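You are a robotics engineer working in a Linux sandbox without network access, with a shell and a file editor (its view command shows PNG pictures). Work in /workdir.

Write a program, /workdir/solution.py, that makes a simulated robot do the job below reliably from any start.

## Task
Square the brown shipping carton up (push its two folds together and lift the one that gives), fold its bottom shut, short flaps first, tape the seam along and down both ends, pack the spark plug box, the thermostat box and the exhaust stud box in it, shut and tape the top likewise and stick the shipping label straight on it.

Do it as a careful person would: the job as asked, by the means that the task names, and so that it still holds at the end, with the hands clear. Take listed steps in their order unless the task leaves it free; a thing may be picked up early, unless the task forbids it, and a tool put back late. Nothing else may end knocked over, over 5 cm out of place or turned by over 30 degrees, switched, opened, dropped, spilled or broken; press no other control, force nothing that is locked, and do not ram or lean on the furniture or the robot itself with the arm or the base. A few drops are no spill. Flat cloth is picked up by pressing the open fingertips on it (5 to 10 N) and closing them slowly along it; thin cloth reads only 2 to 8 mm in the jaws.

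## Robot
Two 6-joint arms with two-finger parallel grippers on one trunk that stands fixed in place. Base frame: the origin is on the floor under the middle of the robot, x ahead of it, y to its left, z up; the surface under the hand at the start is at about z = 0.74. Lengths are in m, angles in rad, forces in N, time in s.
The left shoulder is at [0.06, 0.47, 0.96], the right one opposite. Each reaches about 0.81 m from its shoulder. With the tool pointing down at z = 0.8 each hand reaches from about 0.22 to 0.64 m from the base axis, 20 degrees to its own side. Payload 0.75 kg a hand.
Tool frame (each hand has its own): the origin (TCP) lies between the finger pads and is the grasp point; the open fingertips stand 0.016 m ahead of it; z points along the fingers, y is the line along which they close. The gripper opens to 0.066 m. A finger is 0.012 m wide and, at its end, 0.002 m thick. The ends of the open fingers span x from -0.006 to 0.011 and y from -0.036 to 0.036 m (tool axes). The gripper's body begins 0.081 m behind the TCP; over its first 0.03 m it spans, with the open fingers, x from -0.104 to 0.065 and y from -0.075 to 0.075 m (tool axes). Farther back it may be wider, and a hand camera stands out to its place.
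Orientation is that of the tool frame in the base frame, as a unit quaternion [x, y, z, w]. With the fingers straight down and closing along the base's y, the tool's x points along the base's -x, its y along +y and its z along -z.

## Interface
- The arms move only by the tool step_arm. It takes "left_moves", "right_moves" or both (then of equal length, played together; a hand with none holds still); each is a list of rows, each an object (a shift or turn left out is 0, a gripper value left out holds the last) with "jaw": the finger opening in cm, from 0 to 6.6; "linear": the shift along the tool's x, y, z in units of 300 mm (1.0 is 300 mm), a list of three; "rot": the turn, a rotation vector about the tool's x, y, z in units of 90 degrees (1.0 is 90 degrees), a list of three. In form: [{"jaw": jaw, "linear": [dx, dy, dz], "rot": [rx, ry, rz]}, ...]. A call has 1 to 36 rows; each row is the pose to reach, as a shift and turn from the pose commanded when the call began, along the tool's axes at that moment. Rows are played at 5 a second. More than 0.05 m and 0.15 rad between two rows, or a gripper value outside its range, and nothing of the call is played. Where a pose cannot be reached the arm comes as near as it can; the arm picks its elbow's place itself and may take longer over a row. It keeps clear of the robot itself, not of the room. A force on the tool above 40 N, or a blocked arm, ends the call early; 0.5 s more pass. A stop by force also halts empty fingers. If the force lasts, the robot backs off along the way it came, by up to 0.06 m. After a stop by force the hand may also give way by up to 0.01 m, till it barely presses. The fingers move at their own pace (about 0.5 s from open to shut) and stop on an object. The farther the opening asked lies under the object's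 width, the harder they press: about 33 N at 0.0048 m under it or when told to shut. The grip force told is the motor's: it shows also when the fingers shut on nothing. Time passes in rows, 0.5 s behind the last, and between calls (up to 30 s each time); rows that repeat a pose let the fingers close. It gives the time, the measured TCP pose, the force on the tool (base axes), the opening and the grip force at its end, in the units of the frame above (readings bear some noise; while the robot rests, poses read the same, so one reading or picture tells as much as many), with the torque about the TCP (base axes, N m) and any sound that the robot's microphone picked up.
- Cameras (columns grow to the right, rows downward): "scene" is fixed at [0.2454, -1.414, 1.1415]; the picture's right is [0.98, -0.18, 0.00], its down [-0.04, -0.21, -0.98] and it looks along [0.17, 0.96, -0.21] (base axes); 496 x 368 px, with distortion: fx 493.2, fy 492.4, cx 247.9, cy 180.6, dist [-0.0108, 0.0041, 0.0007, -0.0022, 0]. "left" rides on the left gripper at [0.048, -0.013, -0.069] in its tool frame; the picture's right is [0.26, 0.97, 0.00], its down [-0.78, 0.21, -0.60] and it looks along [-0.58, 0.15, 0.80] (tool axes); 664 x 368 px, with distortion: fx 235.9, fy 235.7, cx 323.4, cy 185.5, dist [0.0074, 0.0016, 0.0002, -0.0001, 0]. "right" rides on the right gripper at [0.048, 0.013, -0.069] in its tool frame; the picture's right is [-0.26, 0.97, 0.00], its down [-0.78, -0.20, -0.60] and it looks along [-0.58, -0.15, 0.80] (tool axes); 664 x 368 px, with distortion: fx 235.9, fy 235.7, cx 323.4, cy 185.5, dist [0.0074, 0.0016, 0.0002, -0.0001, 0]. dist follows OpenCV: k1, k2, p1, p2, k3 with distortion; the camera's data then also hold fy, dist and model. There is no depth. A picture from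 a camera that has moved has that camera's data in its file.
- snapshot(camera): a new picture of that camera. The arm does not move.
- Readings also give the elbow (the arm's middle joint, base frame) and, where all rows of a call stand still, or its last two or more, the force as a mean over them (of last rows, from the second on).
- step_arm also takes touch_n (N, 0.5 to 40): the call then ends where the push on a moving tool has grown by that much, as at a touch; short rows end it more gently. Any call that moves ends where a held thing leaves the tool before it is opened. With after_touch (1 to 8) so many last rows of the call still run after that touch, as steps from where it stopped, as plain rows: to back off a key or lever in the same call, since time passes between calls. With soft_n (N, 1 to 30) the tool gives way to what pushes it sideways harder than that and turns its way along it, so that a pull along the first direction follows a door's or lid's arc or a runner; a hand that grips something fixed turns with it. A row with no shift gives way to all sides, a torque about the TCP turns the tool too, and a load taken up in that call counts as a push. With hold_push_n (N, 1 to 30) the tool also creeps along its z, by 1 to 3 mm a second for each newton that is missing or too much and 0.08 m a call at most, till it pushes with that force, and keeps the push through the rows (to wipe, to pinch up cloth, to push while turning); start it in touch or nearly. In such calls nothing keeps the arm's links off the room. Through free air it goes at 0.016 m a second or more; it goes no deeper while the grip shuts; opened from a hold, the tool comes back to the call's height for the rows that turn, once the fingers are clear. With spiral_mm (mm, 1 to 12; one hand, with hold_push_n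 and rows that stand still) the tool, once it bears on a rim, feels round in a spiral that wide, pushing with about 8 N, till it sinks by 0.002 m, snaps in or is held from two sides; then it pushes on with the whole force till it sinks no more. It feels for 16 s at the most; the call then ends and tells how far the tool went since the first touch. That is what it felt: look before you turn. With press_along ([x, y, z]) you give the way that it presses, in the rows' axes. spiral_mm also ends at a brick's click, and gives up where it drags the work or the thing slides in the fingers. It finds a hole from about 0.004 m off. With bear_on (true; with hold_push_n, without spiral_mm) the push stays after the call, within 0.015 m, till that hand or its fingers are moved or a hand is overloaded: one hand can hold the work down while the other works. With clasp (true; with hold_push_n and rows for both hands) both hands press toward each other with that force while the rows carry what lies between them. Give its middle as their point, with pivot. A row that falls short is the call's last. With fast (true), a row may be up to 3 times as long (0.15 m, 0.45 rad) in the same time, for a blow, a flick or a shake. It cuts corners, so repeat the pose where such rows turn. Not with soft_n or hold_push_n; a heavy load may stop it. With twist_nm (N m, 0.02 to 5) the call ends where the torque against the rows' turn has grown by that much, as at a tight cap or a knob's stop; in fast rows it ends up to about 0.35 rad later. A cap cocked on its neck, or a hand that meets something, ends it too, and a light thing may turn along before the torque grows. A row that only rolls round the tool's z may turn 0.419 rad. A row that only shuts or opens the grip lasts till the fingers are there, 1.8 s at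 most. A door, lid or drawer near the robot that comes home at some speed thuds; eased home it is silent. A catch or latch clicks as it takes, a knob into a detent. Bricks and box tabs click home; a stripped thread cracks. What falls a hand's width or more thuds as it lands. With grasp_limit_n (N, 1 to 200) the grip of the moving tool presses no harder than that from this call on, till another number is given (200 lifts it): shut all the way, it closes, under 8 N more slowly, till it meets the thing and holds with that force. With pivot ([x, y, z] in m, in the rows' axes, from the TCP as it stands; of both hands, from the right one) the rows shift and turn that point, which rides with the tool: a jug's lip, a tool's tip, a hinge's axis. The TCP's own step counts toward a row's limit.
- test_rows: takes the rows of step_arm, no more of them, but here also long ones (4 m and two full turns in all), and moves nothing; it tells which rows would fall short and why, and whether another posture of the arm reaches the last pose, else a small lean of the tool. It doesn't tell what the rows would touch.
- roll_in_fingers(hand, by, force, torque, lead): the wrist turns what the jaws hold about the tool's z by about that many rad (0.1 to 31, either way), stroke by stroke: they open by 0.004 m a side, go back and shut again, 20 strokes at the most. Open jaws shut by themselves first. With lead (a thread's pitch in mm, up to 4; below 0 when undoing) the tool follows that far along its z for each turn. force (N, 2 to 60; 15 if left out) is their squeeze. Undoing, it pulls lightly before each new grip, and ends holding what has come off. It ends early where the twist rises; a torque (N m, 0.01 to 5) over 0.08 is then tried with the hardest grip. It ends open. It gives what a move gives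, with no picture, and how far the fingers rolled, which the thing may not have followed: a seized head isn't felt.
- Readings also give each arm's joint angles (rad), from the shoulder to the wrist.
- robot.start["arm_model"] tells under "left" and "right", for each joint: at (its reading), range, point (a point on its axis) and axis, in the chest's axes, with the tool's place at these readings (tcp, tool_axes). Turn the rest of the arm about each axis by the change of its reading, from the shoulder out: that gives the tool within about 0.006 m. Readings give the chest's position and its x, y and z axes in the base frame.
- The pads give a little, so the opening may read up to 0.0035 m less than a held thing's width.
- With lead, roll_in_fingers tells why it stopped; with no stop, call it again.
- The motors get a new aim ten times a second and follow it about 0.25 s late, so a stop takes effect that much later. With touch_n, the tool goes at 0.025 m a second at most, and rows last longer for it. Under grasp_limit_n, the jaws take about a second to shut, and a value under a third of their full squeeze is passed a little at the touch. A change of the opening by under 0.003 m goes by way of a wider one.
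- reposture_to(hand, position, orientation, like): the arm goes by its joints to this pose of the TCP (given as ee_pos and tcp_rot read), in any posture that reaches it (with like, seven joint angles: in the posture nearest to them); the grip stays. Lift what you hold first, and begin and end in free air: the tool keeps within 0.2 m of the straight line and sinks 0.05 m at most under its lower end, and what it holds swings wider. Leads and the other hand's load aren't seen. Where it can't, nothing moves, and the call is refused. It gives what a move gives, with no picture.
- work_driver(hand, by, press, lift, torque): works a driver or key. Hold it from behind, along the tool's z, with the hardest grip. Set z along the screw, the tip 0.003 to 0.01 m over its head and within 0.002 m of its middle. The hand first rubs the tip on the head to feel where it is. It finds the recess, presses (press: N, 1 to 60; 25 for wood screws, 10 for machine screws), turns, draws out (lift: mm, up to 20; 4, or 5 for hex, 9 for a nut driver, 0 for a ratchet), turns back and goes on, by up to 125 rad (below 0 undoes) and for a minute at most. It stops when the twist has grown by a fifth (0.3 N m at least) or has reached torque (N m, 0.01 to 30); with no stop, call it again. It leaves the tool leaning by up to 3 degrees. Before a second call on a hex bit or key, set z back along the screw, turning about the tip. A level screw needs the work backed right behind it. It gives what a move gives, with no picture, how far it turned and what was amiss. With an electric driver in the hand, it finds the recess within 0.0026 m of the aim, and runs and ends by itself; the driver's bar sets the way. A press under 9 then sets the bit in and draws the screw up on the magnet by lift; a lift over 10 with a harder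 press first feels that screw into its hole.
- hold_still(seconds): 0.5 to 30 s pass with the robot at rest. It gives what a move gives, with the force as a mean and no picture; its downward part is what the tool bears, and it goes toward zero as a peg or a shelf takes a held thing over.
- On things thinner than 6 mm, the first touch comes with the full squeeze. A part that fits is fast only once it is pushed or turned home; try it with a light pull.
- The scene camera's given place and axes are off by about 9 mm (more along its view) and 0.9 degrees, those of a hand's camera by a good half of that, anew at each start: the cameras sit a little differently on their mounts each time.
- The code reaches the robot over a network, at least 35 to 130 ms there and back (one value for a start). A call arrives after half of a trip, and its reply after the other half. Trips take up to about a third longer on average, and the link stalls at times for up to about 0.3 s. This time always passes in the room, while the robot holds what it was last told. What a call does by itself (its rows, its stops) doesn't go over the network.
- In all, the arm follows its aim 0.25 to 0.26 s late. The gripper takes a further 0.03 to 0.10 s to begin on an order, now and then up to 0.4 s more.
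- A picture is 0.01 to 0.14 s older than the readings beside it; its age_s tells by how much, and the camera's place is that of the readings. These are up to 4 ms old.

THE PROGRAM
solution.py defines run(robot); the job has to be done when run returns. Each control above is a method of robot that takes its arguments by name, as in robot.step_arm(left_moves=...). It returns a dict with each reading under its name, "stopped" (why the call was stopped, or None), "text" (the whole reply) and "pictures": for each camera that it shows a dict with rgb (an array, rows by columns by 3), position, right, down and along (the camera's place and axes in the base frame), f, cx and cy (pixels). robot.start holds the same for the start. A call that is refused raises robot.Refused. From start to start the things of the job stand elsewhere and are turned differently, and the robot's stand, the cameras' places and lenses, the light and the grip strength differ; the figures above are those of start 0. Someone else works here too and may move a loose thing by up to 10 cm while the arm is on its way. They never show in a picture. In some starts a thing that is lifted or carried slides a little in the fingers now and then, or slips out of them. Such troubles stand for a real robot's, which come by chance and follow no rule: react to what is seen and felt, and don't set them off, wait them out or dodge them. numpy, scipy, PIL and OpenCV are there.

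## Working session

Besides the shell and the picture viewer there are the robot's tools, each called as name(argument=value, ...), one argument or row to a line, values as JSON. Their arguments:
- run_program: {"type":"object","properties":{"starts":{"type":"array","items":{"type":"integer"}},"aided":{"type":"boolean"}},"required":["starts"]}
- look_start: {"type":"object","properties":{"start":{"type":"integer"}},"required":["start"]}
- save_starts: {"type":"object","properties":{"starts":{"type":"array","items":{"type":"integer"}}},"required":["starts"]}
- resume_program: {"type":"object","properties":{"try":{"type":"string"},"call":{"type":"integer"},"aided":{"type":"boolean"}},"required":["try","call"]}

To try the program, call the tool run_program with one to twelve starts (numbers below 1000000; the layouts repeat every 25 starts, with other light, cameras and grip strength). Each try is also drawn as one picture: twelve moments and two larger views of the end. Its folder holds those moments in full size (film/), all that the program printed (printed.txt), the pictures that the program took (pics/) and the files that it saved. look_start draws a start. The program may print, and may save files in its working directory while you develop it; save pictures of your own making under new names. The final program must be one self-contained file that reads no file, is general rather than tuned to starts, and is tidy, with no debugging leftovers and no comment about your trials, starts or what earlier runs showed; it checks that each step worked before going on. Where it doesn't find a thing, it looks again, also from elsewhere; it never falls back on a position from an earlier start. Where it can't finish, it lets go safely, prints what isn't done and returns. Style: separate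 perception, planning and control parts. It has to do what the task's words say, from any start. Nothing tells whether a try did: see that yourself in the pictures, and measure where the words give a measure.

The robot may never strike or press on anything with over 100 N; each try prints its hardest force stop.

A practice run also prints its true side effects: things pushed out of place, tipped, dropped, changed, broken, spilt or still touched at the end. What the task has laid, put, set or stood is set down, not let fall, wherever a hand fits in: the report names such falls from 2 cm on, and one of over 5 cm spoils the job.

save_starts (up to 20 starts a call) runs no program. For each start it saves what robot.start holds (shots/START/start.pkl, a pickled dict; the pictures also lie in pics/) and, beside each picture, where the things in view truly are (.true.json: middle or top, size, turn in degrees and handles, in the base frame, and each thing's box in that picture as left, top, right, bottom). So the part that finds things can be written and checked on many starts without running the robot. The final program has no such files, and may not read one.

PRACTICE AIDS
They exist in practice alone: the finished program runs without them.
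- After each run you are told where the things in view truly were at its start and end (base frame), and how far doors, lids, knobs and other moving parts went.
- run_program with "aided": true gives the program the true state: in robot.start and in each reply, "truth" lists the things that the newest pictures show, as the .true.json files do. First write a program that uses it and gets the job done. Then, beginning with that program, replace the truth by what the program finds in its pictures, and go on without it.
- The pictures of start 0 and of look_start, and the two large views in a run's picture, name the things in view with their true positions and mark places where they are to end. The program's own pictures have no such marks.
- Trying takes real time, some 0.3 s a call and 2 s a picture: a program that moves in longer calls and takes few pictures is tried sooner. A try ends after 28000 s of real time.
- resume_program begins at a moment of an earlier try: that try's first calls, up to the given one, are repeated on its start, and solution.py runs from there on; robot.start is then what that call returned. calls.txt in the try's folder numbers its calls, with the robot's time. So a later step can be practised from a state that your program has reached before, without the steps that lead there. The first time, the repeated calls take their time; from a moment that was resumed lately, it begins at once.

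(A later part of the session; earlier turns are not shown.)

```bash
cd /workdir && cat src/h_plan.py src/i_route.py src/j_grasp.py src/m_ctrl.py src/p_job.py
```

```text
# =============================================================================
# Planning
# =============================================================================

def pointing(azimuth, dip, roll=0.0):
    """Tool axes with z along azimuth and dip; at roll 0 the camera is on the lower or near side."""
    return rot_z(azimuth) @ rot_y(np.pi / 2 + dip) @ rot_z(roll)


def tips_at(point, R):
    """The tool pose that has the middle between the fingertips at a point."""
    return Pose(point - R @ FINGERTIP, R)


def rest_pose(chain):
    return Pose(chain.shoulder + vec(0.27, -0.04 * chain.side, 0.1), pointing(-0.2 * chain.side, 85 * DEG))


def viewpoint(chain, target, distance, R):
    """The tool pose with these axes from which the camera sees the target just past the fingertips."""
    sight = R @ unit((-0.3, 0.1 * chain.side, 0.95))
    return Pose(target - distance * sight - R @ CAMERA_MOUNT[chain.name].p, R)


def calibration_poses(chain, target, count):
    """Reachable views of the target whose joint angles differ as much as they can, in a short order."""
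    toward = heading(target - chain.shoulder)
    options = []
    for turn in (-0.6, -0.3, 0, 0.3, 0.6):
        for dip in vec(55, 70, 85, 100, 115) * DEG:
            for roll in (-2.4, -1.6, -0.8, 0, 0.8, 1.6, 2.4):
                for distance in (0.27, 0.37):
                    pose = viewpoint(chain, target, distance, pointing(toward + turn, dip, roll))
                    q = chain.solve(pose)
                    steep = (pose @ chain.mount()).p[2] - target[2] > 0.7 * distance
                    if (q is not None and steep and 0.4 < q[4] < 1.9 and abs(q[3]) < 1.2 and q[2] > 0.6
                            and pose.p[2] > TABLE + 0.17 and 0.25 < pose.p[0] < 0.5):
                        options.append((q * vec(2, 2, 2, 1.5, 1.5, 0.6), pose))
    chosen = options[:1]
    while options and len(chosen) < count:
        chosen.append(max(options, key=lambda o: min(np.linalg.norm(o[0] - c[0]) for c in chosen)))
    return [pose for _, pose in sorted(chosen, key=lambda o: o[0][5])]


# =============================================================================
# Planning: ways through free air
# =============================================================================

CLEARANCE = 0.03
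FIXTURES = [Block(on_table(0.5, 0, 0, -0.1), (2, 3, 0.2)), Block(Pose((-0.03, 0, 0.73)), (0.4, 2, 0.2))] + [
    Block(Pose((0.06, y, 0.9)), (0.15, 0.15, 0.16)) for y in (-0.47, 0.47)]
JOINT_LEVER = vec(0.45, 0.45, 0.35, 0.15, 0.2, 0.1)


@lru_cache
def hand_spheres(jaw):
    """Spheres that cover the hand, in the tool frame."""
    finger = [(x, jaw / 2 + out, z, radius) for x, out, z, radius in (
        (0.003, 0, 0.012, 0.004), (0.003, 0.001, 0.001, 0.008), (0.002, 0.003, -0.014, 0.012),
        (-0.007, 0.011, -0.035, 0.011), (0.011, 0.011, -0.035, 0.011),
        (-0.015, 0.017, -0.06, 0.013), (0.015, 0.017, -0.06, 0.013))]
    rail = [(x, y, z, 0.012) for x, z in ((-0.018, -0.089), (0.018, -0.089), (-0.018, -0.103), (0.018, -0.103))
            for y in (0.011, 0.039, 0.067)]
    cameras = [(0.05, 0.012, -0.077, 0.016), (-0.09, 0.015, -0.115, 0.018)]
    half = np.array(finger + rail + cameras)
    return Spheres(half, half * vec(1, -1, 1, 1), [(-0.055, 0, -0.14, 0.02), (-0.085, 0, -0.133, 0.028)],
                   [(0, 0, z, 0.036) for z in (-0.135, -0.168, -0.2)])


def arm_spheres(arm, joints, jaw=None):
    """Spheres that cover the hand, what it holds, and the arm's two long links."""
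    elbow, wrist, tool = arm.chain.links(joints)
    links = np.vstack([np.linspace(wrist, elbow, 9)[1:], np.linspace(elbow, arm.chain.shoulder, 9)[1:4]])
    hand = Spheres(hand_spheres(jaw or arm.jaw).rows, arm.load.rows)
    return Spheres(hand.at(tool).rows, np.insert(links, 3, 0.03, axis=1))


class Route:
    """A way through sets of joint angles; calling it gives the angles at a share of the way."""

    def __init__(self, *stops):
        self.stops = np.array(stops)
        self.marks = np.cumsum([0, *np.linalg.norm(np.diff(self.stops, axis=0) * JOINT_LEVER, axis=1) + 1e-9])

    def __call__(self, share):
        return np.array([np.interp(share * self.marks[-1], self.marks, column) for column in self.stops.T])

    def shares(self):
        return np.linspace(0, 1, 3 + int(self.marks[-1] / 0.02))[1:-1]


def detours(chain, start, goal):
    """Joint angles by way of which the arm may get round things."""
    stops = []
    rest = chain.solve(rest_pose(chain))
    for q in (start, goal, (start + goal) / 2):
        tool = chain.tool(q)
        stops += [chain.solve(tool + lift * EZ - back * tool.R[:, 2], np.sign(q[4])) for lift, back in
                  ((0.05, 0), (0.12, 0), (0.22, 0), (0, 0.05), (0, 0.12), (0.08, 0.08), (0.18, 0.12))]
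        stops += [q - vec(0, 0.35, 0, 0, 0, 0), q - vec(0, 0.7, -0.3, 0, 0, 0), np.concatenate([rest[:3], q[3:]])]
    stops = np.array([q for q in stops if q is not None])
    scatter = np.random.default_rng(0).normal(size=(2,) + stops.shape) * 0.35 - vec(0, 0.15, 0, 0, 0, 0)
    stops = np.clip(np.vstack([stops, *(stops + scatter)]), chain.low, chain.high)
    outward = [chain.mirror @ (chain.links(q)[1] - chain.shoulder) @ direction(q[0]) for q in stops]
    return stops[(np.abs(stops[:, 4]) > 0.15) & (stops[:, 2] > 0.7) & (np.array(outward) > 0.1)]


def find_route(arm, goal, obstacles):
    """The shortest Route to the goal that keeps clear of the obstacles, or None."""
    ends = [(spheres, spheres.gaps(obstacles)) for spheres in (arm_spheres(arm, q) for q in (arm.joints, goal))]

    def clear(q):
        spheres = arm_spheres(arm, q)
        needed = [gaps - 0.004 + 0.12 * np.linalg.norm(spheres.centres - end.centres, axis=1).max() for end, gaps in ends]
        return (spheres.gaps(obstacles) > np.minimum(np.min(needed, 0), CLEARANCE)).all()

    def passable(*stops):
        leg = Route(*stops)
        return all(clear(leg(share)) for share in leg.shares())

    if passable(arm.joints, goal):
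        return Route(arm.joints, goal)
    stops = np.array([arm.joints, goal] + [q for q in detours(arm.chain, arm.joints, goal) if clear(q)])
    cost = np.linalg.norm((stops[:, None] - stops) * JOINT_LEVER, axis=2) + 0.08
    proven = set()
    for _ in range(1500):
        onward, legs = dijkstra(cost, indices=1, return_predecessors=True)[1], [(0, 0)]
        if onward[0] < 0:
            break
        while legs[-1][1] != 1:
            legs.append((legs[-1][1], onward[legs[-1][1]]))
        for a, b in legs[1:]:
            if (a, b) not in proven and not passable(stops[a], stops[b]):
                cost[a, b] = cost[b, a] = np.inf
                break
            proven.add((a, b))
        else:
            return Route(*[stops[b] for _, b in legs])
    return None


def plan_routes(arms, goals, obstacles):
    """Routes to the goals, {arm: joint angles}, as a list of stages in each of which the arms move together."""
    for order in (arms, arms[::-1]):
        routes, place = {}, {arm: arm.joints for arm in arms}
        for arm, other in (order, order[::-1]):
            if arm in goals:
                routes[arm] = find_route(arm, goals[arm], obstacles + [arm_spheres(other, place[other])])
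                place[arm] = goals[arm]
        if all(routes.values()):
            if len(routes) == 2:
                pairs = ([arm_spheres(arm, routes[arm](share)) for arm in arms] for share in np.linspace(0.1, 0.9, 25))
                if all(one.gaps([other])[0] > CLEARANCE for one, other in pairs):
                    return [routes]
            return [{arm: route} for arm, route in routes.items()]
    raise Failure("no free way for the arms")


# =============================================================================
# Planning: taking and setting down the goods
# =============================================================================

GRIP_DEPTH, HOVER = 0.02, 0.055
# Where the goods go, in the order of packing: along and across the carton, and their turn.
PACKING = {"spark plug box": (0, -0.038, 90 * DEG), "exhaust stud box": (-0.041, 0.031, 0),
           "thermostat box": (0.021, 0.032, 0)}


def room(arm, poses, obstacles, jaw=JAW_OPEN, least_ease=-5 * DEG):
    """The arm's smallest gap to the obstacles at these tool poses; -1 if it cannot take them with ease."""
    ease, bend = arm.chain.best_bend(poses, arm.bend)
    if ease < least_ease:
        return -1.0
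    return min(arm_spheres(arm, arm.reach(pose, bend), jaw).gaps(obstacles).min() for pose in poses)


class Grasp:
    """A way to take a box across its x axis. The tool may tilt and shift along the box, and may meet it
    askew or leaning, in which case the closing jaws turn the box their way."""

    def __init__(self, arm, box, half_turn, tilt, shift, askew, lean):
        self.arm, self.box, self.tilt = arm, box, tilt
        point = vec(0, shift * box.size[1], max(0, box.size[2] / 2 - GRIP_DEPTH))
        R = pointing(np.pi / 2 + half_turn, np.pi / 2 - tilt)
        self.hold = tips_at(point, R)
        self.pose = box.pose @ tips_at(point - 0.009 * np.tan(lean) * EX, rot_z(askew) @ rot_y(lean) @ R)


def grasps(arms, box, obstacles, plain=False):
    """The grasps that the arms have room for, plainest first."""
    tilts = vec(0, 10, -10, 20, -20, 27, -27, 34, -34, 42, -42) * DEG
    ways = (product(tilts[:5], [0], [0], [0]) if plain else
            product(tilts, (0, 0.25, -0.25), vec(0, 12, -12, 25, -25) * DEG, vec(0, 10, -10, 20, -20) * DEG))
    for tilt, shift, askew, lean in sorted(ways, key=lambda way: np.abs(way) @ (1, 2, 2, 3)):
        width = box.size[0] / np.cos(askew) / np.cos(lean) + 0.012 * abs(askew) + 0.018 * abs(lean)
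        for arm, half_turn in product(arms, (0, np.pi)) if width < JAW_OPEN - 0.0059 else ():
            grasp = Grasp(arm, box, half_turn, tilt, shift, askew, lean)
            if room(arm, [grasp.pose + HOVER * EZ, grasp.pose], obstacles) > 0.007:
                yield grasp


def plan_packing(arms, box, name, carton, obstacles):
    """The grasp and the tool's pose in the carton that leave the hand most room, or None."""
    along, across, turn = PACKING[name]
    options, panels = [], carton.panels()
    for grasp in grasps(arms, box, obstacles, plain=True):
        for half_turn in (0, np.pi):
            foot = carton.pose @ Pose((along, across, -SHORT_CREASE), rot_z(turn + half_turn))
            for lean in np.arange(-20, 21, 5) * DEG:
                low_edge = Pose(EX * np.sign(lean) * box.size[0] / 2)
                pose = foot @ low_edge @ Pose(R=rot_y(lean)) @ Pose(EZ * box.size[2] / 2 - low_edge.p) @ grasp.hold
                gap = room(grasp.arm, [pose + 0.1 * EZ, pose + 0.05 * EZ, pose], panels, box.size[0] + 0.008)
                if gap > 0.004:
                    options.append((min(gap, 0.015) - 0.03 * abs(lean) - 0.005 * abs(grasp.tilt), grasp, pose))
    return max(options, key=lambda option: option[0])[1:] if options else None

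# =============================================================================
# Control
# =============================================================================

ROW_TIME, ROWS_A_CALL = 0.2, 36
FAST, BRISK, SLOW, CREEP = 0.2, 0.12, 0.06, 0.025
TURN_RADIUS, LEAST_BEND = 0.3, 0.07


class Blocked(Failure):
    """A move was stopped or fell short."""


class Arm:
    """One arm's aim and the command that leads its soft, sticking joints there."""

    def __init__(self, name, start):
        self.name = name
        self.chain = Chain(name, start)
        self.read(start)
        self.jaw = JAW_OPEN
        self.load = Spheres()
        self.lead = np.array([[-2.5, -50, -7, -3, -3.5, -2], [2.5, 11, 7, 3, 3.5, 2]]) * 1e-3
        self.aim_where_it_is()

    def read(self, reply):
        self.reading = six(reply[self.name + "_joint angles"])
        self.read_pose = Pose(reply[self.name + "_ee_pos"], Rotation.from_quat(reply[self.name + "_tcp_rot"]).as_matrix())
        self.force = np.array(reply[self.name + "_wrist_force"])
        self.opening = reply[self.name + "_gripper_width"]

    def aim_where_it_is(self):
        self.sent = self.queued = self.read_pose
        self.goal = self.reading.copy()
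        self.sense = np.zeros(6)

    @property
    def pose(self):
        return self.chain.tool(self.reading + self.chain.errors[:6])

    @property
    def joints(self):
        return self.goal + self.chain.errors[:6]

    @property
    def aim(self):
        return self.chain.tool(self.joints)

    def _lead_scale(self):
        """Lifting the shoulder takes the more lead the farther out the wrist is."""
        scale = np.ones((2, 6))
        scale[0, 1] = np.hypot(*(self.chain.links(self.goal)[1] - self.chain.shoulder)[:2])
        return scale

    def command(self, joints):
        """Take these joint angles as the aim; gives the pose to command for them."""
        goal = joints - self.chain.errors[:6]
        self.sense = np.clip(self.sense + (goal - self.goal) / 0.0012, -1, 1)
        self.goal = goal
        back, forth = self.lead * self._lead_scale()
        return self.chain.tool(goal + back + (forth - back) * (self.sense + 1) / 2)

    def learn(self, gain):
        """After a move in free air, adapt the leads to how far the joints have stayed behind."""
        behind, scale = np.clip(self.goal - self.reading, -0.03, 0.03), self._lead_scale()
        for j in np.flatnonzero(np.abs(self.sense) > 0.9):
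            way = int(self.sense[j] > 0)
            self.lead[way, j] += gain * behind[j] / scale[way, j]
            if j > 2:
                self.lead[1 - way, j] += 0.7 * gain * behind[j]

    @property
    def bend(self):
        return np.sign(self.joints[4])

    def track(self, path):
        """A path as a function from its share to joint angles. It is a Route, a Pose to reach in a straight line,
        a list of such Poses, or a function from the share to a Pose."""
        if isinstance(path, Route):
            return path
        if isinstance(path, (Pose, list)):
            path = polyline([self.aim] + (path if isinstance(path, list) else [path]))
        bend = self.bend
        return lambda share: self.reach(path(share), bend)

    def reach(self, pose, bend):
        joints = self.chain.solve(pose, bend)
        if joints is None:
            raise Failure(f"the {self.name} arm cannot reach {np.round(pose.p, 3)}")
        return joints

    def ready_for(self, poses):
        """Joint angles for the first pose, in a posture from which the further ones can follow."""
        ease, bend = self.chain.best_bend(poses, self.bend)
        if ease == -np.inf:
            raise Failure(f"the {self.name} arm cannot work at {np.round(poses[0].p, 3)}")
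        return self.reach(poses[0], bend)


class Controller:
    """Plays paths of true tool poses on the robot and takes its pictures."""

    def __init__(self, robot):
        self.robot = robot
        self.left, self.right = self.arms = [Arm(name, robot.start) for name in ("left", "right")]
        self.rows = []

    def _read(self, reply):
        for arm in self.arms:
            arm.read(reply)

    def look(self, arm):
        self.play()
        return View(self.robot.snapshot(camera=arm.name)["pictures"][arm.name], arm.chain, arm.reading)

    def queue(self, paths, speed=BRISK, jaws=None):
        """Add rows for paths that run together, {arm: path}, easing in and out."""
        tracks = {arm: arm.track(path) for arm, path in paths.items()}
        shares = np.linspace(0, 1, 49)
        steps = np.full(48, 1e-9)
        for arm, track in tracks.items():
            joints = np.array([track(share) for share in shares])
            if np.abs(np.diff(np.vstack([arm.joints, joints]), axis=0)).max() > 0.7:
                raise Failure(f"the {arm.name} wrist would have to flip")
            poses = [arm.chain.tool(q) for q in joints]
            steps = np.max([steps, [stride(a, b) for a, b in zip(poses, poses[1:])],
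                            0.15 * np.abs(np.diff(joints, axis=0)).max(1)], 0)
        marks = np.concatenate([[0], np.cumsum(steps)])
        count = int(np.ceil(marks[-1] / (speed * ROW_TIME))) + (2 if marks[-1] > 0.012 else 0)
        pace = np.minimum(1, np.minimum(np.arange(1, count + 1) / 2, np.arange(count, 0, -1) ** 1.5 / 6))
        for arm, jaw in (jaws or {}).items():
            arm.jaw = jaw
        for share in np.interp(np.cumsum(pace) / pace.sum() * marks[-1], marks, shares):
            self._add_row({arm: self._command(arm, track(share)) for arm, track in tracks.items()})

    def _command(self, arm, joints):
        """Rows cannot take the wrist through its straight position, so it hops over that."""
        bend = joints[4] - arm.chain.errors[4]
        joints[4] += np.copysign(max(abs(bend), LEAST_BEND), bend) - bend
        if bend * arm.goal[4] < 0:
            self._reposture(arm, joints)
        return arm.command(joints)

    def _reposture(self, arm, joints):
        self.play()
        pose = arm.sent = arm.queued = arm.command(joints)
        self._read(self.robot.reposture_to(hand=arm.name, position=pose.p.tolist(), like=np.insert(arm.goal, 2, 0).tolist(),
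                                           orientation=Rotation.from_matrix(pose.R).as_quat().tolist()))

    def _add_row(self, commands):
        gaps = [arm.queued.gap(pose) for arm, pose in commands.items()]
        parts = 1 + int(max([max(shift / 0.049, turn / 0.148) for shift, turn in gaps], default=0))
        for k in range(parts, 0, -1):
            for arm, pose in commands.items():
                arm.queued = arm.queued.toward(pose, 1 / k)
            self.rows.append([(arm.queued, arm.jaw) for arm in self.arms])

    def play(self, **options):
        """Play the queued rows."""
        rows, self.rows = self.rows, []
        while rows:
            call, rows = rows[:ROWS_A_CALL], rows[ROWS_A_CALL:]
            moves = {}
            for arm, column in zip(self.arms, zip(*call)):
                steps = [(arm.sent.inverse() @ pose, jaw) for pose, jaw in column]
                moves[arm.name + "_moves"] = [{"jaw": round(100 * jaw, 3), "linear": (step.p / 0.3).tolist(),
                                               "rot": (rot_vector(step.R) / (90 * DEG)).tolist()} for step, jaw in steps]
            reply = self.robot.step_arm(**moves, **options)
            self._read(reply)
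            for arm, (pose, _) in zip(self.arms, call[-1]):
                arm.sent = pose
            trouble = reply["stopped"] or next((reply[key] for key in reply if "out of reach" in key), None)
            if trouble:
                for arm in self.arms:
                    arm.aim_where_it_is()
                raise Blocked(trouble)

    def move(self, paths, speed=BRISK, jaws=None, **options):
        self.queue(paths, speed, jaws)
        self.play(**options)

    def travel(self, paths, speed=FAST, jaws=None, within=None):
        """A move through free air; with a tolerance, it is corrected until the tools are within it."""
        self.move(paths, speed, jaws)
        for _ in range(3):
            for arm in paths:
                arm.learn(0.8 if within else 0.4)
            paths = [arm for arm in paths if within and arm.pose.gap(arm.aim)[0] > within]
            if not paths:
                break
            for arm in paths:
                behind = arm.goal - arm.reading
                arm.sense = np.where(np.abs(behind) > 0.002, np.sign(behind), arm.sense)
            self._add_row({arm: arm.command(arm.joints) for arm in paths})
            self.play()

    def grip(self, jaws, **options):
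        for arm, jaw in jaws.items():
            arm.jaw = jaw
        self._add_row({})
        self._add_row({})
        self.play(**options)


# =============================================================================
# The job
# =============================================================================

class Job:
    def __init__(self, robot):
        self.control = Controller(robot)
        self.left, self.right = self.arms = self.control.arms
        self.calibration = Calibration([arm.chain for arm in self.arms])
        self.survey = []

    def rest(self, *arms):
        self.control.travel({arm: Swing(rest_pose(arm.chain)) for arm in arms})

    def calibrate(self):
        control, calibration = self.control, self.calibration
        for y in (0.45, 0.2):
            control.travel({arm: Swing(Pose((0.36, (y - 0.07 * arm.chain.side) * arm.chain.side, 1.07), pointing(0, 100 * DEG)))
                            for arm in self.arms})
            self.survey += [control.look(arm) for arm in self.arms]
        place = find_flat_carton(self.survey[1::2])
        if place is None:
            raise Failure("the flat carton is nowhere to be seen")
        calibration.places.append(place)
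        for arm, other in (self.arms, self.arms[::-1]):
            views = []
            for pose in calibration_poses(arm.chain, calibration.carton.p + 0.03 * arm.chain.side * EY, 6):
                control.travel({arm: Swing(pose), other: Swing(rest_pose(other.chain))})
                views.append(control.look(arm))
                calibration.add(views[-1])
            calibration.fingers.append(match_fingers(views))
            self.survey += views
        fits = calibration.solve()
        note("calibration", fits, calibration.places, *[np.r_[a.chain.errors[:6] / DEG, a.chain.errors[6:] * 1e3].round(1) for a in self.arms])
```

```bash
cd /workdir && cat dev/harness.py dev/truth.py dev/dry.py show.py zoom.py zs.sh
```

```text
# ---- development harness ----
import pickle, os, builtins, traceback, sys, time, types
np.set_printoptions(precision=4, suppress=True, linewidth=220)
_out = open('out.txt', 'a')
class Spy:
    def __init__(s, robot):
        s._r = robot; s.start = robot.start; s.Refused = robot.Refused; s.n = 0; s.log = []; s.last = robot.start; s.T = {}; s.t = robot.start.get('time_s', 0)
        s.upd(robot.start)
    def upd(s, r):
        for x in r.get('truth', []): s.T[x['name'].replace('brown shipping ', '').replace('carton ', '')] = dict(x, n=s.n)
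    def __getattr__(s, name):
        def call(**k):
            r = getattr(s._r, name)(**k); s.n += 1; s.upd(r)
            if 'time_s' in r: s.last = r; s.t = r['time_s']
            for key, v in r.items():
                if (key not in s.start or key == 'heard') and key not in ('taken', 'stops so far', 'truth') and 'allow a turn' not in key and 'mean' not in key: note('!!', key, v)
            e = dict(n=s.n, kind=name, r=r, state={k: v for k, v in s.last.items() if k not in ('truth', 'pictures', 'text')}, args=k)
            if JOB: e['aim'] = {a.name: a.joints for a in JOB.arms}; e['errors'] = {a.name: a.chain.errors.copy() for a in JOB.arms}; e['white'] = {a.name: a.chain.white for a in JOB.arms}
            s.log.append(e)
            return r
        return call
JOB = SPY = None
import re
def note(*a): builtins.print('[%d %.0fs]' % (SPY.n, SPY.t), re.sub(r'(?<=\S) +', ' ', re.sub(r'array|np.float64|\.(?=[ \],])|(?<=\[) +', '', ' '.join(map(str, a)))), file=_out, flush=True)
def scene(): JOB.control.play(); SPY.snapshot(camera='scene')
def st(tag, *arms):
    for a in arms or JOB.arms:
        note(tag, a.name[0], 'tip', a.pose(FINGERTIP).round(3), 'err', ((a.pose.p - a.aim.p) * 1e3).round(1), 'F', a.force, 'w', a.opening)
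def angles(tag=''):
    T = {k: v for k, v in SPY.T.items() if v['n'] == SPY.n}
    c = T.get('carton', {})
    note(tag, c.get('centre'), c.get('yaw'), c.get('tilt'), ' '.join('%s=%.0f' % (''.join(w[0] for w in k.split()), v['now']) for k, v in sorted(T.items(), key=lambda i: i[0].split()[1:]) if 'now' in v))
class _P(pickle.Pickler):
    def persistent_id(s, o):
        if o is SPY: return 'spy'
        if isinstance(o, (type, types.FunctionType)) and globals().get(o.__name__) is o and o.__module__ == Pose.__module__: return 'g:' + o.__name__
class _U(pickle.Unpickler):
    def persistent_load(s, i): return SPY if i == 'spy' else globals()[i[2:]]
def checkpoint(name):
    JOB.control.play()
    if SPY.log and SPY.log[-1]['kind'] == 'snapshot': SPY.hold_still(seconds=0.5)
    with open('ck_%s.pkl' % name, 'wb') as f: _P(f).dump((JOB, SPY.n, SPY.T))
    note('CHECKPOINT', name); builtins.print('ck', name, SPY.n)
def run(robot):
    global JOB, SPY
    SPY = Spy(robot); stages = list(STAGES)
    if robot.start.get('time_s', 1) > 0:
        JOB, SPY.n, SPY.T = _U(open('/workdir/runs/%s/ck_%s.pkl' % RESUME, 'rb')).load()
        if RESUME[1] in stages: stages = stages[stages.index(RESUME[1]) + 1:]
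    else: JOB = Job(SPY)
    try:
        for name in stages:
            t = time.process_time()
            (getattr(JOB, name) if hasattr(JOB, name) else lambda: globals()[name](JOB))()
            note('cpu', round(time.process_time() - t, 1)); checkpoint(name)
    except Exception:
        note('Traceback',' < '.join('%s:%d'%(f.name,f.lineno) for f in traceback.extract_tb(sys.exc_info()[2])[:1:-1]),'\n',repr(sys.exc_info()[1])); builtins.print(repr(sys.exc_info()[1])[:90])
        for c in ('scene', 'left', 'right'): SPY.snapshot(camera=c)
    finally:
        pickle.dump(SPY.log, open('log.pkl', 'wb'))
WN=['front','right','back','left']
def true_carton(T=None):
    T=T or SPY.T
    n=max(v.get('n',0) for k,v in T.items() if 'now' in v)
    w=max((T[k] for k in('right wall','left wall','back wall') if k in T),key=lambda v:v.get('n',0))
    sk=(180-w['now'] if 'back' in w['name'] else w['now'])*DEG
    fl=[[T.get(f'{s} {e} flap',{'now':0})['now']*DEG for s in WN] for e in('bottom','top')]
    K=Carton(Pose(),sk,fl);names=['carton','right wall','back wall','left wall']+[f'{s} {e} flap' for e in('bottom','top') for s in WN]
    A,B=[],[]
    for i,(nm,b) in enumerate(zip(names,K.panels())):
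        if nm in T and T[nm].get('n',0)==n:
            A.append(b.pose.p);B.append(T[nm]['centre'])
            if i>3:A.append(K.flap(i%4,i//4-1).p);B.append(T[nm]['pivot'])
            elif i:A.append(K.wall(i)((-(WIDTH if i%2 else LENGTH)/2,0,0)));B.append(T[nm]['pivot'])
    A,B=np.array(A),np.array(B);U,_,V=np.linalg.svd((B-B.mean(0)).T@(A-A.mean(0)));R=U@np.diag([1,1,np.linalg.det(U@V)])@V
    K.pose=Pose(B.mean(0)-R@A.mean(0),R);K.err=np.abs(K.pose(A)-B).max();return K
def upright(K):
    if K.pose.R[2,2]<-.7:K=Carton(K.pose@Pose(R=rot_x(np.pi)),np.pi-K.skew,K.flaps[::-1][:,[2,1,0,3]])
    return K
def true_box(name,T=None):
    t=(T or SPY.T)[name];return Block(Pose(t['centre'],rot_z(t['yaw']*DEG)),t['size'])
import os,sys,pickle
os.makedirs('/tmp/dry',exist_ok=True);os.chdir('/tmp/dry');open('out.txt','w')
G={'__name__':'sol'};exec(compile(open('/workdir/solution.py').read(),'/workdir/solution.py','exec'),G)
import numpy as np
d,ck=G['RESUME'];L=pickle.load(open(f'/workdir/runs/{d}/log.pkl','rb'))
class Fake:
    Refused=RuntimeError
    start=dict({k:v for k,v in L[-1]['state'].items() if 'reach' not in k},pictures={})
    t=1.
    def step_arm(s,**k):
        r=dict(s.start);s.t+=0.6+0.2*len(k.get('left_moves',[]));r['time_s']=s.t;r['stopped']=None
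        for a in G['JOB'].arms:
            r[a.name+'_joint angles']=list(np.insert(a.goal,2,0));r[a.name+'_gripper_width']=max(a.jaw,float(os.environ.get('W',0.003)))
        return r
    hold_still=reposture_to=step_arm
    def snapshot(s,camera):
        for e in L[::-1]:
            if camera in e['r']['pictures']:return e['r']
        return dict(pictures=pickle.load(open('/workdir/shots/0/start.pkl','rb'))['pictures'])
G['run'](Fake());o=open('out.txt').read();o=''.join(l+'\n' for l in o.split('\n') if 'text taken' not in l and l);print(o[o.index('Traceback'):][-900:] if 'Traceback' in o else o[-int(os.environ.get('N',40)):])
if os.environ.get('Q'):
    for e in G['SPY'].log:
        if e['kind']=='step_arm':print(e['n'],*[np.degrees(q).round().astype(int) for q in e['aim'].values()])
import sys,glob,os,re,cv2,numpy as np
from mont import mont
# show.py [run|-] [regex of pics] [cols] [scale] ; prints out.txt if first arg ends with '+'
a=sys.argv[1:]+[None]*5
d=a[0].rstrip('+') if a[0] else '-'
d=sorted(glob.glob('runs/*'))[-1] if d in('-','') else sorted(glob.glob('runs/'+d+'*'))[0]
if a[0] and a[0].endswith('+'):print(d);print(''.join(l[:230].rstrip('\n')+'\n' for l in open(d+'/out.txt')))
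fs=[f for f in sorted(glob.glob(d+'/pics/*.png')+glob.glob(d+'/film/*.png')) if re.search(a[1] or 'pics',f)]
if a[4]:fs=eval('fs['+a[4]+']')
ims=[]
for f in fs:
    im=cv2.imread(f);im=(255*(im/255.)**.8).astype(np.uint8);cv2.putText(im,os.path.basename(f)[:-4],(3,16),0,.6,(0,0,255),2);ims.append(im)
if ims:mont(ims,'v/a.png',int(a[2] or 4),float(a[3] or .7))
print(len(ims),'pics');os.system('date +%T')
import sys,glob,cv2,numpy as np
from mont import mont
# zoom.py run scale cols name:x,y,w,h ...
d=sorted(glob.glob('runs/'+(sys.argv[1] if sys.argv[1]!='-' else '')+'*'))[-1];ims=[];box=None
for a in sys.argv[4:]:
    n,_,b=a.partition(':');box=eval(b) if b else box;x,y,w,h=box
    im=cv2.imread(glob.glob(f'{d}/pics/{n}*.png')[0])[y:y+h,x:x+w];im=(255*(im/255.)**.75).astype(np.uint8)
    im=cv2.resize(im,None,fx=float(sys.argv[2]),fy=float(sys.argv[2]),interpolation=cv2.INTER_CUBIC);cv2.putText(im,n,(3,16),0,.6,(0,0,255),2);ims.append(im)
mont(ims,'v/a.png',int(sys.argv[3]),1)
# zs.sh box scale cols : zoom all scene pics of the last run
d=$(ls -d runs/* | tail -1); python3 zoom.py - $2 $3 $(ls $d/pics/*scene.png | xargs -n1 basename | cut -d_ -f1 | sed "1s/\$/:$1/")
```

```bash
cd /workdir && ./zs.sh 60,30,330,260 1.6 3; cat dev/old2.py
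```

```text
def wall():
    return SPY.T['right wall']['now'] if SPY.T['right wall']['n']>=SPY.T['left wall']['n'] else SPY.T['left wall']['now']
def gunrep(t):
    R=JOB.right;g=SPY.T['red tape gun'];P=R.pose@GRIP.inverse()
    note(t,'fresh' if g['n']==SPY.n else 'old','c',(P.local(g['centre'])*1e3).round(),'h',(P.local(g['handles'][0])*1e3).round(),g['yaw'],g['tilt'],'w',R.opening,'F',R.force,'dq',((R.reading-R.goal)*1e3).round())
    for k,v in SPY.T.items():
        if 'tape' in k and k!='red tape gun' and v['n']==SPY.n:note(v)
GRIP=tips_at(vec(-.19,.035,-.022),pointing(0,90*DEG))
def gunpick(J):
    c=J.control;L,R=J.arms;G=on_table(.404,-.486,10*DEG,.029)@Pose((.1425,-.053,0));J.G=G
    c.travel({R:Swing(G@GRIP+.1*EZ)},jaws={R:.045})
    c.travel({R:G@GRIP},SLOW,within=.001);gunrep('at');c.look(R)
    c.grip({R:0});gunrep('shut')
    c.move({R:R.aim+.02*EZ},CREEP);gunrep('2cm')
    c.move({R:R.aim+.15*EZ},SLOW);scene();c.look(R);gunrep('up');SPY.hold_still(seconds=4);gunrep('later')
def gunlay(J):
    c=J.control;L,R=J.arms;S=on_table(.42,-.17,0,.0122)
    def gun(x,z,lean):return S@Pose((x,0,z),axes(-EY,-EZ)@rot_z(lean*DEG))@GRIP
    c.queue({R:R.aim+.12*EZ});c.travel({R:Swing(gun(.08,.06,20))},BRISK,within=.002);scene();gunrep('vertical')
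    c.travel({L:Swing(tips_at(vec(.42,-.03,.79),pointing(-85*DEG,45*DEG)))});c.look(L)
    c.move({L:tips_at(vec(.42,-.06,.746),pointing(-85*DEG,45*DEG))},SLOW);st('',L)
    for z in(.025,.012,.005):c.move({R:gun(.08,z,20)},CREEP);gunrep(z)
    scene();c.look(L)
    for x in(.07,.05,.02,-.02,-.06):c.move({R:gun(x,.005,20)},CREEP);gunrep(x);angles()
    scene();c.look(L);gunrep('')
    for z in(.02,.04,.07):c.move({R:gun(x,z,20)},CREEP);gunrep(z)
    scene();c.look(L);gunrep('');angles()

def sq5(J):
    c=J.control;L,R=J.arms;C=J.C=J.calibration.carton;az=C.yaw;K=vec(-.001,0,.016);W=.055
    sg=np.sign(pointing(az+np.pi,1,90*DEG)[2,1]);up=vec(.004,sg*(W/2+.001),.016);lo=vec(.004,-sg*W/2,.016)
    def right(p,dip=69,pt=lo):
        RR=pointing(az+np.pi,dip*DEG,90*DEG);return Pose(C(p)-RR@pt,RR)
    def left(p,dip=67):
        RL=pointing(az,dip*DEG);return Pose(C(p)-RL@K,RL)
    def rep(t):note(t,(C.local(L.pose(K))*1e3).round(1),(C.local(R.pose(lo))*1e3).round(1),(C.local(R.pose(up))*1e3).round(),*[(a.force@C.R).round() for a in J.arms],'wall',wall(),(C.local(SPY.T['carton']['centre'])*1e3).round(),SPY.T['carton']['yaw'])
    H=FLAT_HALF
    c.travel({L:Swing(left((-H-.012,0,.1))),R:Swing(right((H+.014,0,.12)))},jaws={L:0.06,R:W})
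    c.travel({L:left((-H-.012,0,.015)),R:right((H+.014,0,.015))},BRISK,within=.001)
    c.move({L:left((-H-.010,0,.001)),R:right((H+.014,0,-.003))},CREEP);rep('table')
    zl,zr=C.local(L.pose(K))[2],C.local(R.pose(lo))[2]+.008
    c.move({L:left((-H-.002,0,zl-.0005))},CREEP)
    c.travel({R:right((H+.007,0,zr))},CREEP,within=.0007);rep('ready')
    c.move({R:right((H-.004,0,zr))},CREEP);rep('touch')
    for d,z in ((10,2),(15,5),(20,8),(25,10)):
        c.move({R:right((H-d*1e-3,0,zr+z*1e-3))},CREEP);rep(d)
        if wall()>4:break
    if wall()<=4:raise Failure('shut')
    piv=vec(FLAT_HALF-WIDTH,0,BOARD)
    def notch(a):return piv+WIDTH*vec(np.cos(a*DEG),0,np.sin(a*DEG))+vec(np.interp(a,[6,30,60,90],[-d*1e-3,-.008,-.003,0]),0,np.interp(a,[6,30,60],[-.001,-.003,-.006]))
    def arc(a):return right(notch(a),np.interp(a,[6,60],[69,55]))
    A=vec(6,20,45,75,94)
    for a,b in zip(A,A[1:]):
        c.move({R:lambda s:arc(a+s*(b-a)),L:left((-H-.002,0,zl+np.interp(b,[6,45,100],[-.0005,.002,.003])),np.interp(b,[6,45,100],[67,47,41]))},SLOW);rep('arc %.0f'%b)
def over5(J):
    c=J.control;L,R=J.arms;C=J.C;az=C.yaw;K=vec(-.001,0,.016);W=.055;piv=vec(FLAT_HALF-WIDTH,0,BOARD)
    sg=np.sign(pointing(az+np.pi,1,90*DEG)[2,1]);up=vec(.004,sg*(W/2+.001),.016);lo=vec(.004,-sg*W/2,.016)
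    def right(p,dip=69,pt=lo):
        RR=pointing(az+np.pi,dip*DEG,90*DEG);return Pose(C(p)-RR@pt,RR)
    def rep(t):note(t,(C.local(R.pose(lo))*1e3).round(1),(C.local(R.pose(up))*1e3).round(),((R.pose.p-R.aim.p)@C.R*1e3).round(),(R.force@C.R).round(),'wall',wall(),(C.local(SPY.T['carton']['centre'])*1e3).round(),SPY.T['carton']['yaw'])
    def top(a,press,shift=0):return right(piv+WIDTH*vec(np.cos(a*DEG),0,np.sin(a*DEG))+vec(shift-W,0,BOARD-press),np.interp(a,[94,110],[92,100]),up)
    p=C.local(R.aim(lo))
    c.move({R:lambda s:right(p,55+s*31)},SLOW);rep('land')
    c.move({R:top(94,.015)},CREEP);rep('press');scene()
    c.move({L:L.aim-.1*L.aim.R[:,2]},SLOW);rep('left off')
    A=vec(94,110,130,110,90,70);S=[0,0,.02,.02,.02,.02];Pr=[.015,.015,.008,.004,.002,0]
    for k in range(5):c.move({R:lambda s:top(*[np.interp(k+s,range(6),X) for X in(A,Pr,S)])},SLOW);rep(A[k+1])
    c.move({R:R.aim+.06*EZ},SLOW);rep('up')
    scene();SPY.hold_still(seconds=5);angles()
def clasp_hand(K,k,u,v,tau,gap,flip=1):
    sg=1 if k==3 else -1;W=K.wall(k)
    R=K.pose.R@axes(vec(sg*np.cos(tau),-np.sin(tau),0),x=-EY*flip)
    return Pose(W((u*-sg,-BOARD-gap-.005*abs(R[:,0]@W.R[:,1]),v))-R@vec(.004,0,.016),R)
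def krep(t):
    K=true_carton();note(t,K.pose.p.round(3),'rv',(rot_vector(K.pose.R)/DEG).round(),'skew %.0f'%(K.skew/DEG),(K.flaps/DEG).round().astype(int).tolist(),*[x for a in JOB.arms for x in(a.name[0],((a.pose.p-a.aim.p)*1e3).round(),a.force.round())])
def stand1(J):
    c=J.control;L,R=J.arms;K0=true_carton();WK={L:3,R:1};U={L:-.018,R:.032}
    c.travel({a:Swing(clasp_hand(K0,WK[a],U[a],0,30*DEG,.07)+.08*EZ) for a in J.arms},jaws={L:.06,R:.06})
    c.travel({a:clasp_hand(K0,WK[a],U[a],0,30*DEG,.012) for a in J.arms},BRISK,within=.002);K0=true_carton();krep('near')
    for g in(-.003,-.009,-.015):c.move({a:clasp_hand(K0,WK[a],U[a],0,30*DEG,g) for a in J.arms},CREEP);krep('clasp')
    scene();c.look(L);c.look(R)
    P0=K0.pose;P1=on_table(.41,-.08,-90*DEG,.127)
    def at(s):
        K=Carton(P0.toward(P1,s),K0.skew);low=min(b.corners[:,2].min() for b in K.panels())
        K.pose=K.pose+(TABLE+.02-low)*EZ;return K
    c.move({a:a.aim+.02*EZ for a in J.arms},SLOW);krep('lift')
    for k in range(3):
        c.move({a:(lambda s,a=a:clasp_hand(at((k+s)/3),WK[a],U[a],0,30*DEG*(1-(k+s)/3),-.015)) for a in J.arms},BRISK);krep('turn');scene()
    c.move({a:a.aim-.02*EZ for a in J.arms},CREEP);krep('down')
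    c.move({a:a.aim-.04*a.aim.R[:,2] for a in J.arms},SLOW);krep('free');scene()
def guntest(J):
    global GRIP
    c=J.control;L,R=J.arms
    c.travel({a:a.aim+.05*EZ for a in J.arms});J.rest(L,R)
    for x,z,d in ((-.176,-.023,70),(-.172,-.023,63),(-.184,-.025,85)):
        c.travel({R:Swing(Pose((.42,-.49,1.0),pointing(0,100*DEG)))},jaws={R:.04});c.look(R);g=SPY.T['red tape gun']
        G=on_table(*g['centre'][:2],g['yaw']*DEG,.029)@Pose((.1425,-.053,0));GRIP=tips_at(vec(x,.035,z),pointing(0,d*DEG))
        P=G@GRIP;note(x,z,d)
        c.travel({R:P-.06*P.R[:,2]});c.travel({R:P},SLOW,within=.001);c.grip({R:0});gunrep('shut')
        c.move({R:R.aim+.12*EZ},SLOW);scene();c.look(R);gunrep('up');SPY.hold_still(seconds=6);gunrep('later')
        c.move({R:P},SLOW);c.grip({R:.04});gunrep('back');c.move({R:P-.06*P.R[:,2]})
def pinch(K,k,end,x,depth,slant,angle):
    F=K.flap(k,end,angle);R=axes(vec(np.sin(slant),0,-np.cos(slant)),x=EX)
    return F@tips_at(vec(x,-BOARD/2,FLAP-depth),R)
def stand2(J):
    c=J.control;L,R=J.arms;K0=true_carton()
    def hold(K,a):return pinch(K,2,0,-.02,.03,48*DEG,a*DEG)
    P=hold(K0,-12)
    c.travel({R:Swing(P-.06*P.R[:,2]+.06*EZ),L:Swing(rest_pose(L.chain))},jaws={R:.04})
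    c.queue({R:P-.06*P.R[:,2]-.005*EZ});c.travel({R:P},SLOW,within=.002);krep('near');scene()
    c.grip({R:0});krep('pinched');note(R.opening)
    P0=K0.pose;P1=on_table(.37,-.035,-86*DEG,.127)
    def at(s):
        K=Carton(P0.toward(P1,s),K0.skew);low=min(b.corners[:,2].min() for b in K.panels())
        K.pose=K.pose+(TABLE+.012*min(1,s*2)-low)*EZ;return hold(K,-12*max(0,1-4*s))
    for k in range(2):c.move({R:lambda s:at((k+s)/2)},BRISK);krep('turn');scene()
    c.move({R:R.aim-.013*EZ},CREEP);krep('down')
    c.grip({R:.04});c.move({R:R.aim-.08*R.aim.R[:,2]});krep('free');scene()
def short1(J):
    c=J.control;L,R=J.arms;K0=true_carton();WK={L:3,R:1};J.K=K0
    def hand(a,ang,r=.06,gap=0,dip=50,y=0):
        K=Carton(K0.pose@Pose(R=rot_z(np.interp(ang,[0,70],[0,-.32*(np.pi/2-K0.skew)]))),np.interp(ang,[0,70],[K0.skew,np.pi/2]));W=K.wall(WK[a])
        return Pose(K.flap(WK[a],0,ang*DEG)((y,-BOARD-.005-gap,r))-pointing(heading(W.R[:,1]),dip*DEG)@FINGERTIP,pointing(heading(W.R[:,1]),dip*DEG))
    dip=lambda ang:np.interp(ang,[0,90,120],[35,50,55])
    c.travel({a:Swing(hand(a,0,gap=.04,dip=35)+.02*EZ) for a in J.arms},jaws={L:.06,R:.06})
    c.travel({a:hand(a,0,gap=.008,dip=35) for a in J.arms},SLOW,within=.002)
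    A=[0,30,60,90,20,115,30]
    for p,q in zip(A,A[1:]):
        c.move({a:(lambda s,a=a:hand(a,p+s*(q-p),dip=dip(p+s*(q-p)))) for a in J.arms},SLOW);krep(q)
        if q in(90,20,115):scene()
    scene();c.look(L);c.look(R)
def short2(J):
    c=J.control;L,R=J.arms;K0=true_carton();WK={L:3,R:1}
    def hand(a,ang,gap=0):
        K=Carton(K0.pose@Pose(R=rot_z(np.interp(ang,[0,70],[0,-.25*(np.pi/2-K0.skew)]))),np.interp(ang,[0,70],[K0.skew,np.pi/2]));W=K.wall(WK[a])
        r=np.interp(ang,[0,45,90,150],[.055,.055,.04,.034]);dip=np.interp(ang,[0,90,130],[45,70,85])
        RR=pointing(heading(W.R[:,1]),dip*DEG,-a.chain.side*90*DEG)
        return Pose(K.flap(WK[a],0,ang*DEG)((0,-BOARD-.002-gap,r))-RR@FINGERTIP,RR)
    c.travel({a:Swing(hand(a,0,gap=.05)+.04*EZ) for a in J.arms},jaws={L:.002,R:.002})
    c.travel({a:hand(a,0,gap=.01) for a in J.arms},SLOW,within=.002)
    A=[0,90,158,70]
    for p,q in zip(A,A[1:]):
        try:push({a:(lambda s,a=a:hand(a,p+s*(q-p))) for a in J.arms},2 if q>p else 0);krep(q)
        except Blocked:krep('blocked');break
        if q==90:K0=true_carton()
        if q in(130,70):scene()
    c.move({a:a.aim-.1*a.aim.R[:,2] for a in J.arms});scene();krep('end')
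def long1(J):
    c=J.control;L,R=J.arms;K=true_carton();WK={L:0,R:2}
    def hand(a,ang,gap=0):
        F=K.flap(WK[a],0,ang*DEG);W=K.wall(WK[a])
        RR=pointing(heading(W.R[:,0])+np.interp(ang,[0,70],[25,10] if a is L else [0,-10])*DEG,48*DEG,-a.chain.side*90*DEG)
        return Pose(F((0,-BOARD-.005-gap,.058))-RR@FINGERTIP,RR)
    c.travel({a:Swing(hand(a,0,gap=.02)+.045*EZ) for a in J.arms},jaws={L:.002,R:.002})
    c.travel({a:hand(a,0,gap=.012) for a in J.arms},SLOW,within=.002)
    A=[0,10,20,30,45,70,96,20]
    for p,q in zip(A,A[1:]):
        c.move({a:(lambda s,a=a:hand(a,p+s*(q-p))) for a in J.arms},SLOW);krep(q)
        if q in(20,88):scene()

BIAS={}
def push(paths,n=1,speed=SLOW):
    c=JOB.control;B={a:BIAS.get(a,np.zeros(3)) for a in paths}
    c.move({a:(lambda s,a=a:paths[a](s)+B[a]*(1 if n else 1-s)) for a in paths},speed)
    for a in paths:BIAS[a]=B[a]*(n>0)
    for k in range(n):
        for a in paths:BIAS[a]=np.clip(BIAS[a]+paths[a](1).p-a.pose.p,-.025,.025)
        c.move({a:paths[a](1)+BIAS[a] for a in paths},CREEP)
    if n:note('   left over',*[((a.pose.p-paths[a](1).p)*1e3).round() for a in paths])
def shift1(J):
    c=J.control;L,R=J.arms;K0=true_carton()
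    def hold(K):return pinch(K,0,0,0,.025,-30*DEG,0)
    P=hold(K0);P1=on_table(.385,-.10,-60*DEG,.128)
    c.travel({R:Swing(P+.05*EZ),L:Swing(rest_pose(L.chain))},jaws={R:.04})
    c.travel({R:P},SLOW,within=.002);c.grip({R:0})
    c.move({R:lambda s:hold(Carton(K0.pose.toward(P1,s),K0.skew))});c.grip({R:.04});c.move({R:R.aim+.05*EZ});scene();krep('shifted');J.K=Carton(P1)
def long2(J):
    c=J.control;L,R=J.arms;K=true_carton() if SPY.t>100 else J.K;WK={L:2,R:0};az=K.pose.yaw
    def hand(a,ang,gap=0):
        F=K.flap(WK[a],0,ang*DEG)
        RR=pointing(az-np.interp(ang,[0,70],[22,10])*DEG,40*DEG,-90*DEG) if a is L else pointing(az+90*DEG,60*DEG)
        return Pose(F((0,-BOARD-.005-gap,.058))-RR@FINGERTIP,RR)
    c.travel({a:Swing(hand(a,0,gap=.025)+.045*EZ) for a in J.arms},jaws={L:.002,R:.066})
    c.travel({a:hand(a,0,gap=.012) for a in J.arms},SLOW,within=.002)
    A=[0,15,45,70,100,20]
    for p,q in zip(A,A[1:]):
        c.move({a:(lambda s,a=a:hand(a,p+s*(q-p))) for a in J.arms},SLOW);krep(q)
        if q in(15,100):scene()
    c.travel({a:a.aim+.05*EZ for a in J.arms});J.rest(L,R)
GRIP=tips_at(vec(-.172,.035,-.023),pointing(0,57*DEG))
def gunpick2(J):
    c=J.control;L,R=J.arms
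    c.travel({R:Swing(Pose((.42,-.49,1.0),pointing(0,100*DEG)))},jaws={R:.04});c.look(R);g=SPY.T['red tape gun']
    G=J.G=on_table(*g['centre'][:2],g['yaw']*DEG,.029)@Pose((.1425,-.053,0));P=G@GRIP
    c.travel({R:R.chain.solve(Pose(P.p+vec(-.01,0,.09),pointing(G.yaw,40*DEG)),-1)});st('repostured',R);c.travel({R:P-.05*P.R[:,2]});c.travel({R:P},SLOW,within=.001);c.grip({R:0});gunrep('shut')
    c.move({R:R.aim+.05*EZ},SLOW);gunrep('up');c.move({R:vec(-10,-15,140,30,-22,20)*DEG});gunrep('via');scene()
    c.move({R:Swing(on_table(.50,-.27,-70*DEG,.20)@Pose(R=axes(-EY,-EZ)@rot_z(10*DEG))@GRIP)});scene();gunrep('vertical')
def tape1(J):
    c=J.control;L,R=J.arms;K=true_carton() if SPY.t>100 else J.K;az=K.pose.yaw;S=Pose(K.pose.p+(LONG_CREASE+BOARD)*EZ,rot_z(az))
    def gun(x,z,lean):return S@Pose((x,0,z),axes(-EY,-EZ)@rot_z(lean*DEG))@GRIP
    def left(x,z):return S@Pose(vec(x,0,z)-pointing(0,42*DEG)@vec(.011,0,.016),pointing(0,42*DEG))
    def rep(t):
        krep(t);note('     roller',(S.local((R.pose@GRIP.inverse()).p)*1e3).round(1),[k for k in SPY.T if 'tape' in k][1:])
    c.travel({L:Swing(left(-.01,.08))},jaws={L:.066});c.travel({L:left(-.01,.055)},SLOW,within=.002)
    c.move({L:left(-.01,-.012)},SLOW);rep('held');scene()
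    c.travel({R:gun(.145,-.05,10)},within=.002);rep('near');scene();c.look(L);gunrep('')
    for p in((.126,-.05,10),(.121,-.05,10),(.121,-.03,10),(.121,-.007,10),(.116,.003,10),(.105,.007,10),(.08,.007,10),(.05,.007,10)):
        c.move({R:gun(*p)},CREEP);rep(p)
        if p[:2] in((.121,-.007),(.05,.007)):scene();c.look(L)
    c.move({R:gun(-.02,.007,12),L:left(-.085,-.010)},CREEP);rep('slide');scene();c.look(L);gunrep('')
def true_gun():
    R=JOB.right;g=SPY.T['red tape gun'];P=R.pose@JOB.grip.inverse()
    c,h=np.array(g['centre']),np.array(g['handles'][0]);a=P.R@unit((.0934,.017,0));b=unit(c-h)
    RR=rot(np.cross(a,b))@P.R;return Pose((c+h)/2-RR@vec(-.1425-.0467,.053-.0085,0),RR)
def gunat(x,z,lean):return JOB.S@Pose((x,0,z),axes(-EY,-EZ)@rot_z(lean*DEG))@JOB.grip
def trep(t):
    J=JOB;L,R=J.arms;K=true_carton();G=true_gun();S=Pose(K.pose.p+(LONG_CREASE+BOARD)*EZ,K.pose.R);u=G.R[:,0]@S.R
    note(t,'K',(J.S.local(S.p)*1e3).round(),(rot_vector(J.S.R.T@S.R)/DEG).round(),'true',(S.local(G.p)*1e3).round(),'lean',(np.arcsin(u[:2])/DEG).round(),'Fr',(R.force@S.R).round(),'dq',((R.reading-R.goal)*1e3).round(),R.opening,'Fl',L.force.round()[2])
def tape2(J):
    c=J.control;L,R=J.arms;K=true_carton() if SPY.t>100 else J.K;az=K.pose.yaw;S=J.S=Pose(K.pose.p+(LONG_CREASE+BOARD)*EZ,rot_z(az));J.grip=GRIP
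    def left(x,z):return S@Pose(vec(x,0,z)-pointing(0,42*DEG)@vec(.011,0,.016),pointing(0,42*DEG))
    c.travel({L:Swing(left(-.03,.08))},jaws={L:.066});c.travel({L:left(-.03,.055)},SLOW,within=.002)
    c.move({L:left(-.03,0)},SLOW);c.grip({L:.04});push({L:lambda s:left(-.03,-.003)},3);trep('held')
    c.travel({R:gunat(.15,-.05,10)},within=.002);scene();trep('near')
    if SPY.t>100:J.grip=true_gun().inverse()@R.pose
def tape2b(J):
    c=J.control;L,R=J.arms
    c.travel({R:gunat(.135,-.062,6)},SLOW,within=.002);trep('ready')
    for p in((.100,-.062,4),(.100,-.03,4),(.100,-.003,4),(.105,.012,6),(.100,.018,6),(.088,.016,8),(.085,-.005,10),(.04,-.006,10)):
        c.move({R:gunat(*p)},CREEP);trep(p)
        if p[:2] in((.088,.016),(.04,-.006)):scene()
def tape3(J):
    c=J.control;L,R=J.arms;S=J.S
    def left(z):RR=pointing(-40*DEG,45*DEG,-90*DEG);return S@tips_at(vec(-.03,.062,z),RR)
    c.move({L:L.aim+.03*EZ},SLOW);c.move({L:left(.03)},jaws={L:.002});c.travel({L:left(.015)},within=.002);BIAS.clear();push({L:lambda s:left(.015-.018*s)},3);trep('side');scene()
    for p in((0,-.006,15),(-.04,-.006,25),(-.09,-.006,42)):c.move({R:gunat(*p)},SLOW);trep(p)
    scene()
def tape4(J):
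    c=J.control;L,R=J.arms
    for p in((-.112,-.004,48),(-.124,.0,49),(-.118,-.014,50),(-.102,-.02,52),(-.102,-.04,52),(-.102,-.06,52)):
        c.move({R:gunat(*p)},CREEP);trep(p)
        if p[1]<-.03:scene()
def tape5(J):
    c=J.control;L,R=J.arms
    for p in((-.102,-.06,45),(-.102,-.06,38),(-.105,-.06,30),(-.11,-.065,22),(-.135,-.065,22),(-.16,-.065,22)):
        c.move({R:gunat(*p)},CREEP);trep(p);scene()
def cutA(J):
    c=J.control;L,R=J.arms;S=J.S
    c.move({R:gunat(-.112,-.002,18)},SLOW);trep('edge')
    def at(r,a,lean):a*=DEG;return gunat(-.113-r*np.cos(a)-.0095*np.sin(a),-.002-r*np.sin(a)+.0095*np.cos(a),lean)
    for p in((.012,0,15),(.07,25,10),(.07,40,5),(.07,50,5),(.07,58,5),(.07,66,5),(.07,74,5),(.07,82,5),(.075,86,0)):
        c.move({R:at(*p)},CREEP*1.5);trep(p)
        if p[1]>0:scene()
    c.move({R:gunat(-.17,-.03,0)},SLOW);trep('off');c.move({R:gunat(-.15,.06,10)});scene();c.move({R:gunat(.08,.06,10)})
    c.move({L:L.aim+.05*EZ});c.travel({L:Swing(viewpoint(L.chain,S((-.11,0,-.02)),.22,pointing(S.yaw-.3,55*DEG)))});c.look(L);scene()
```

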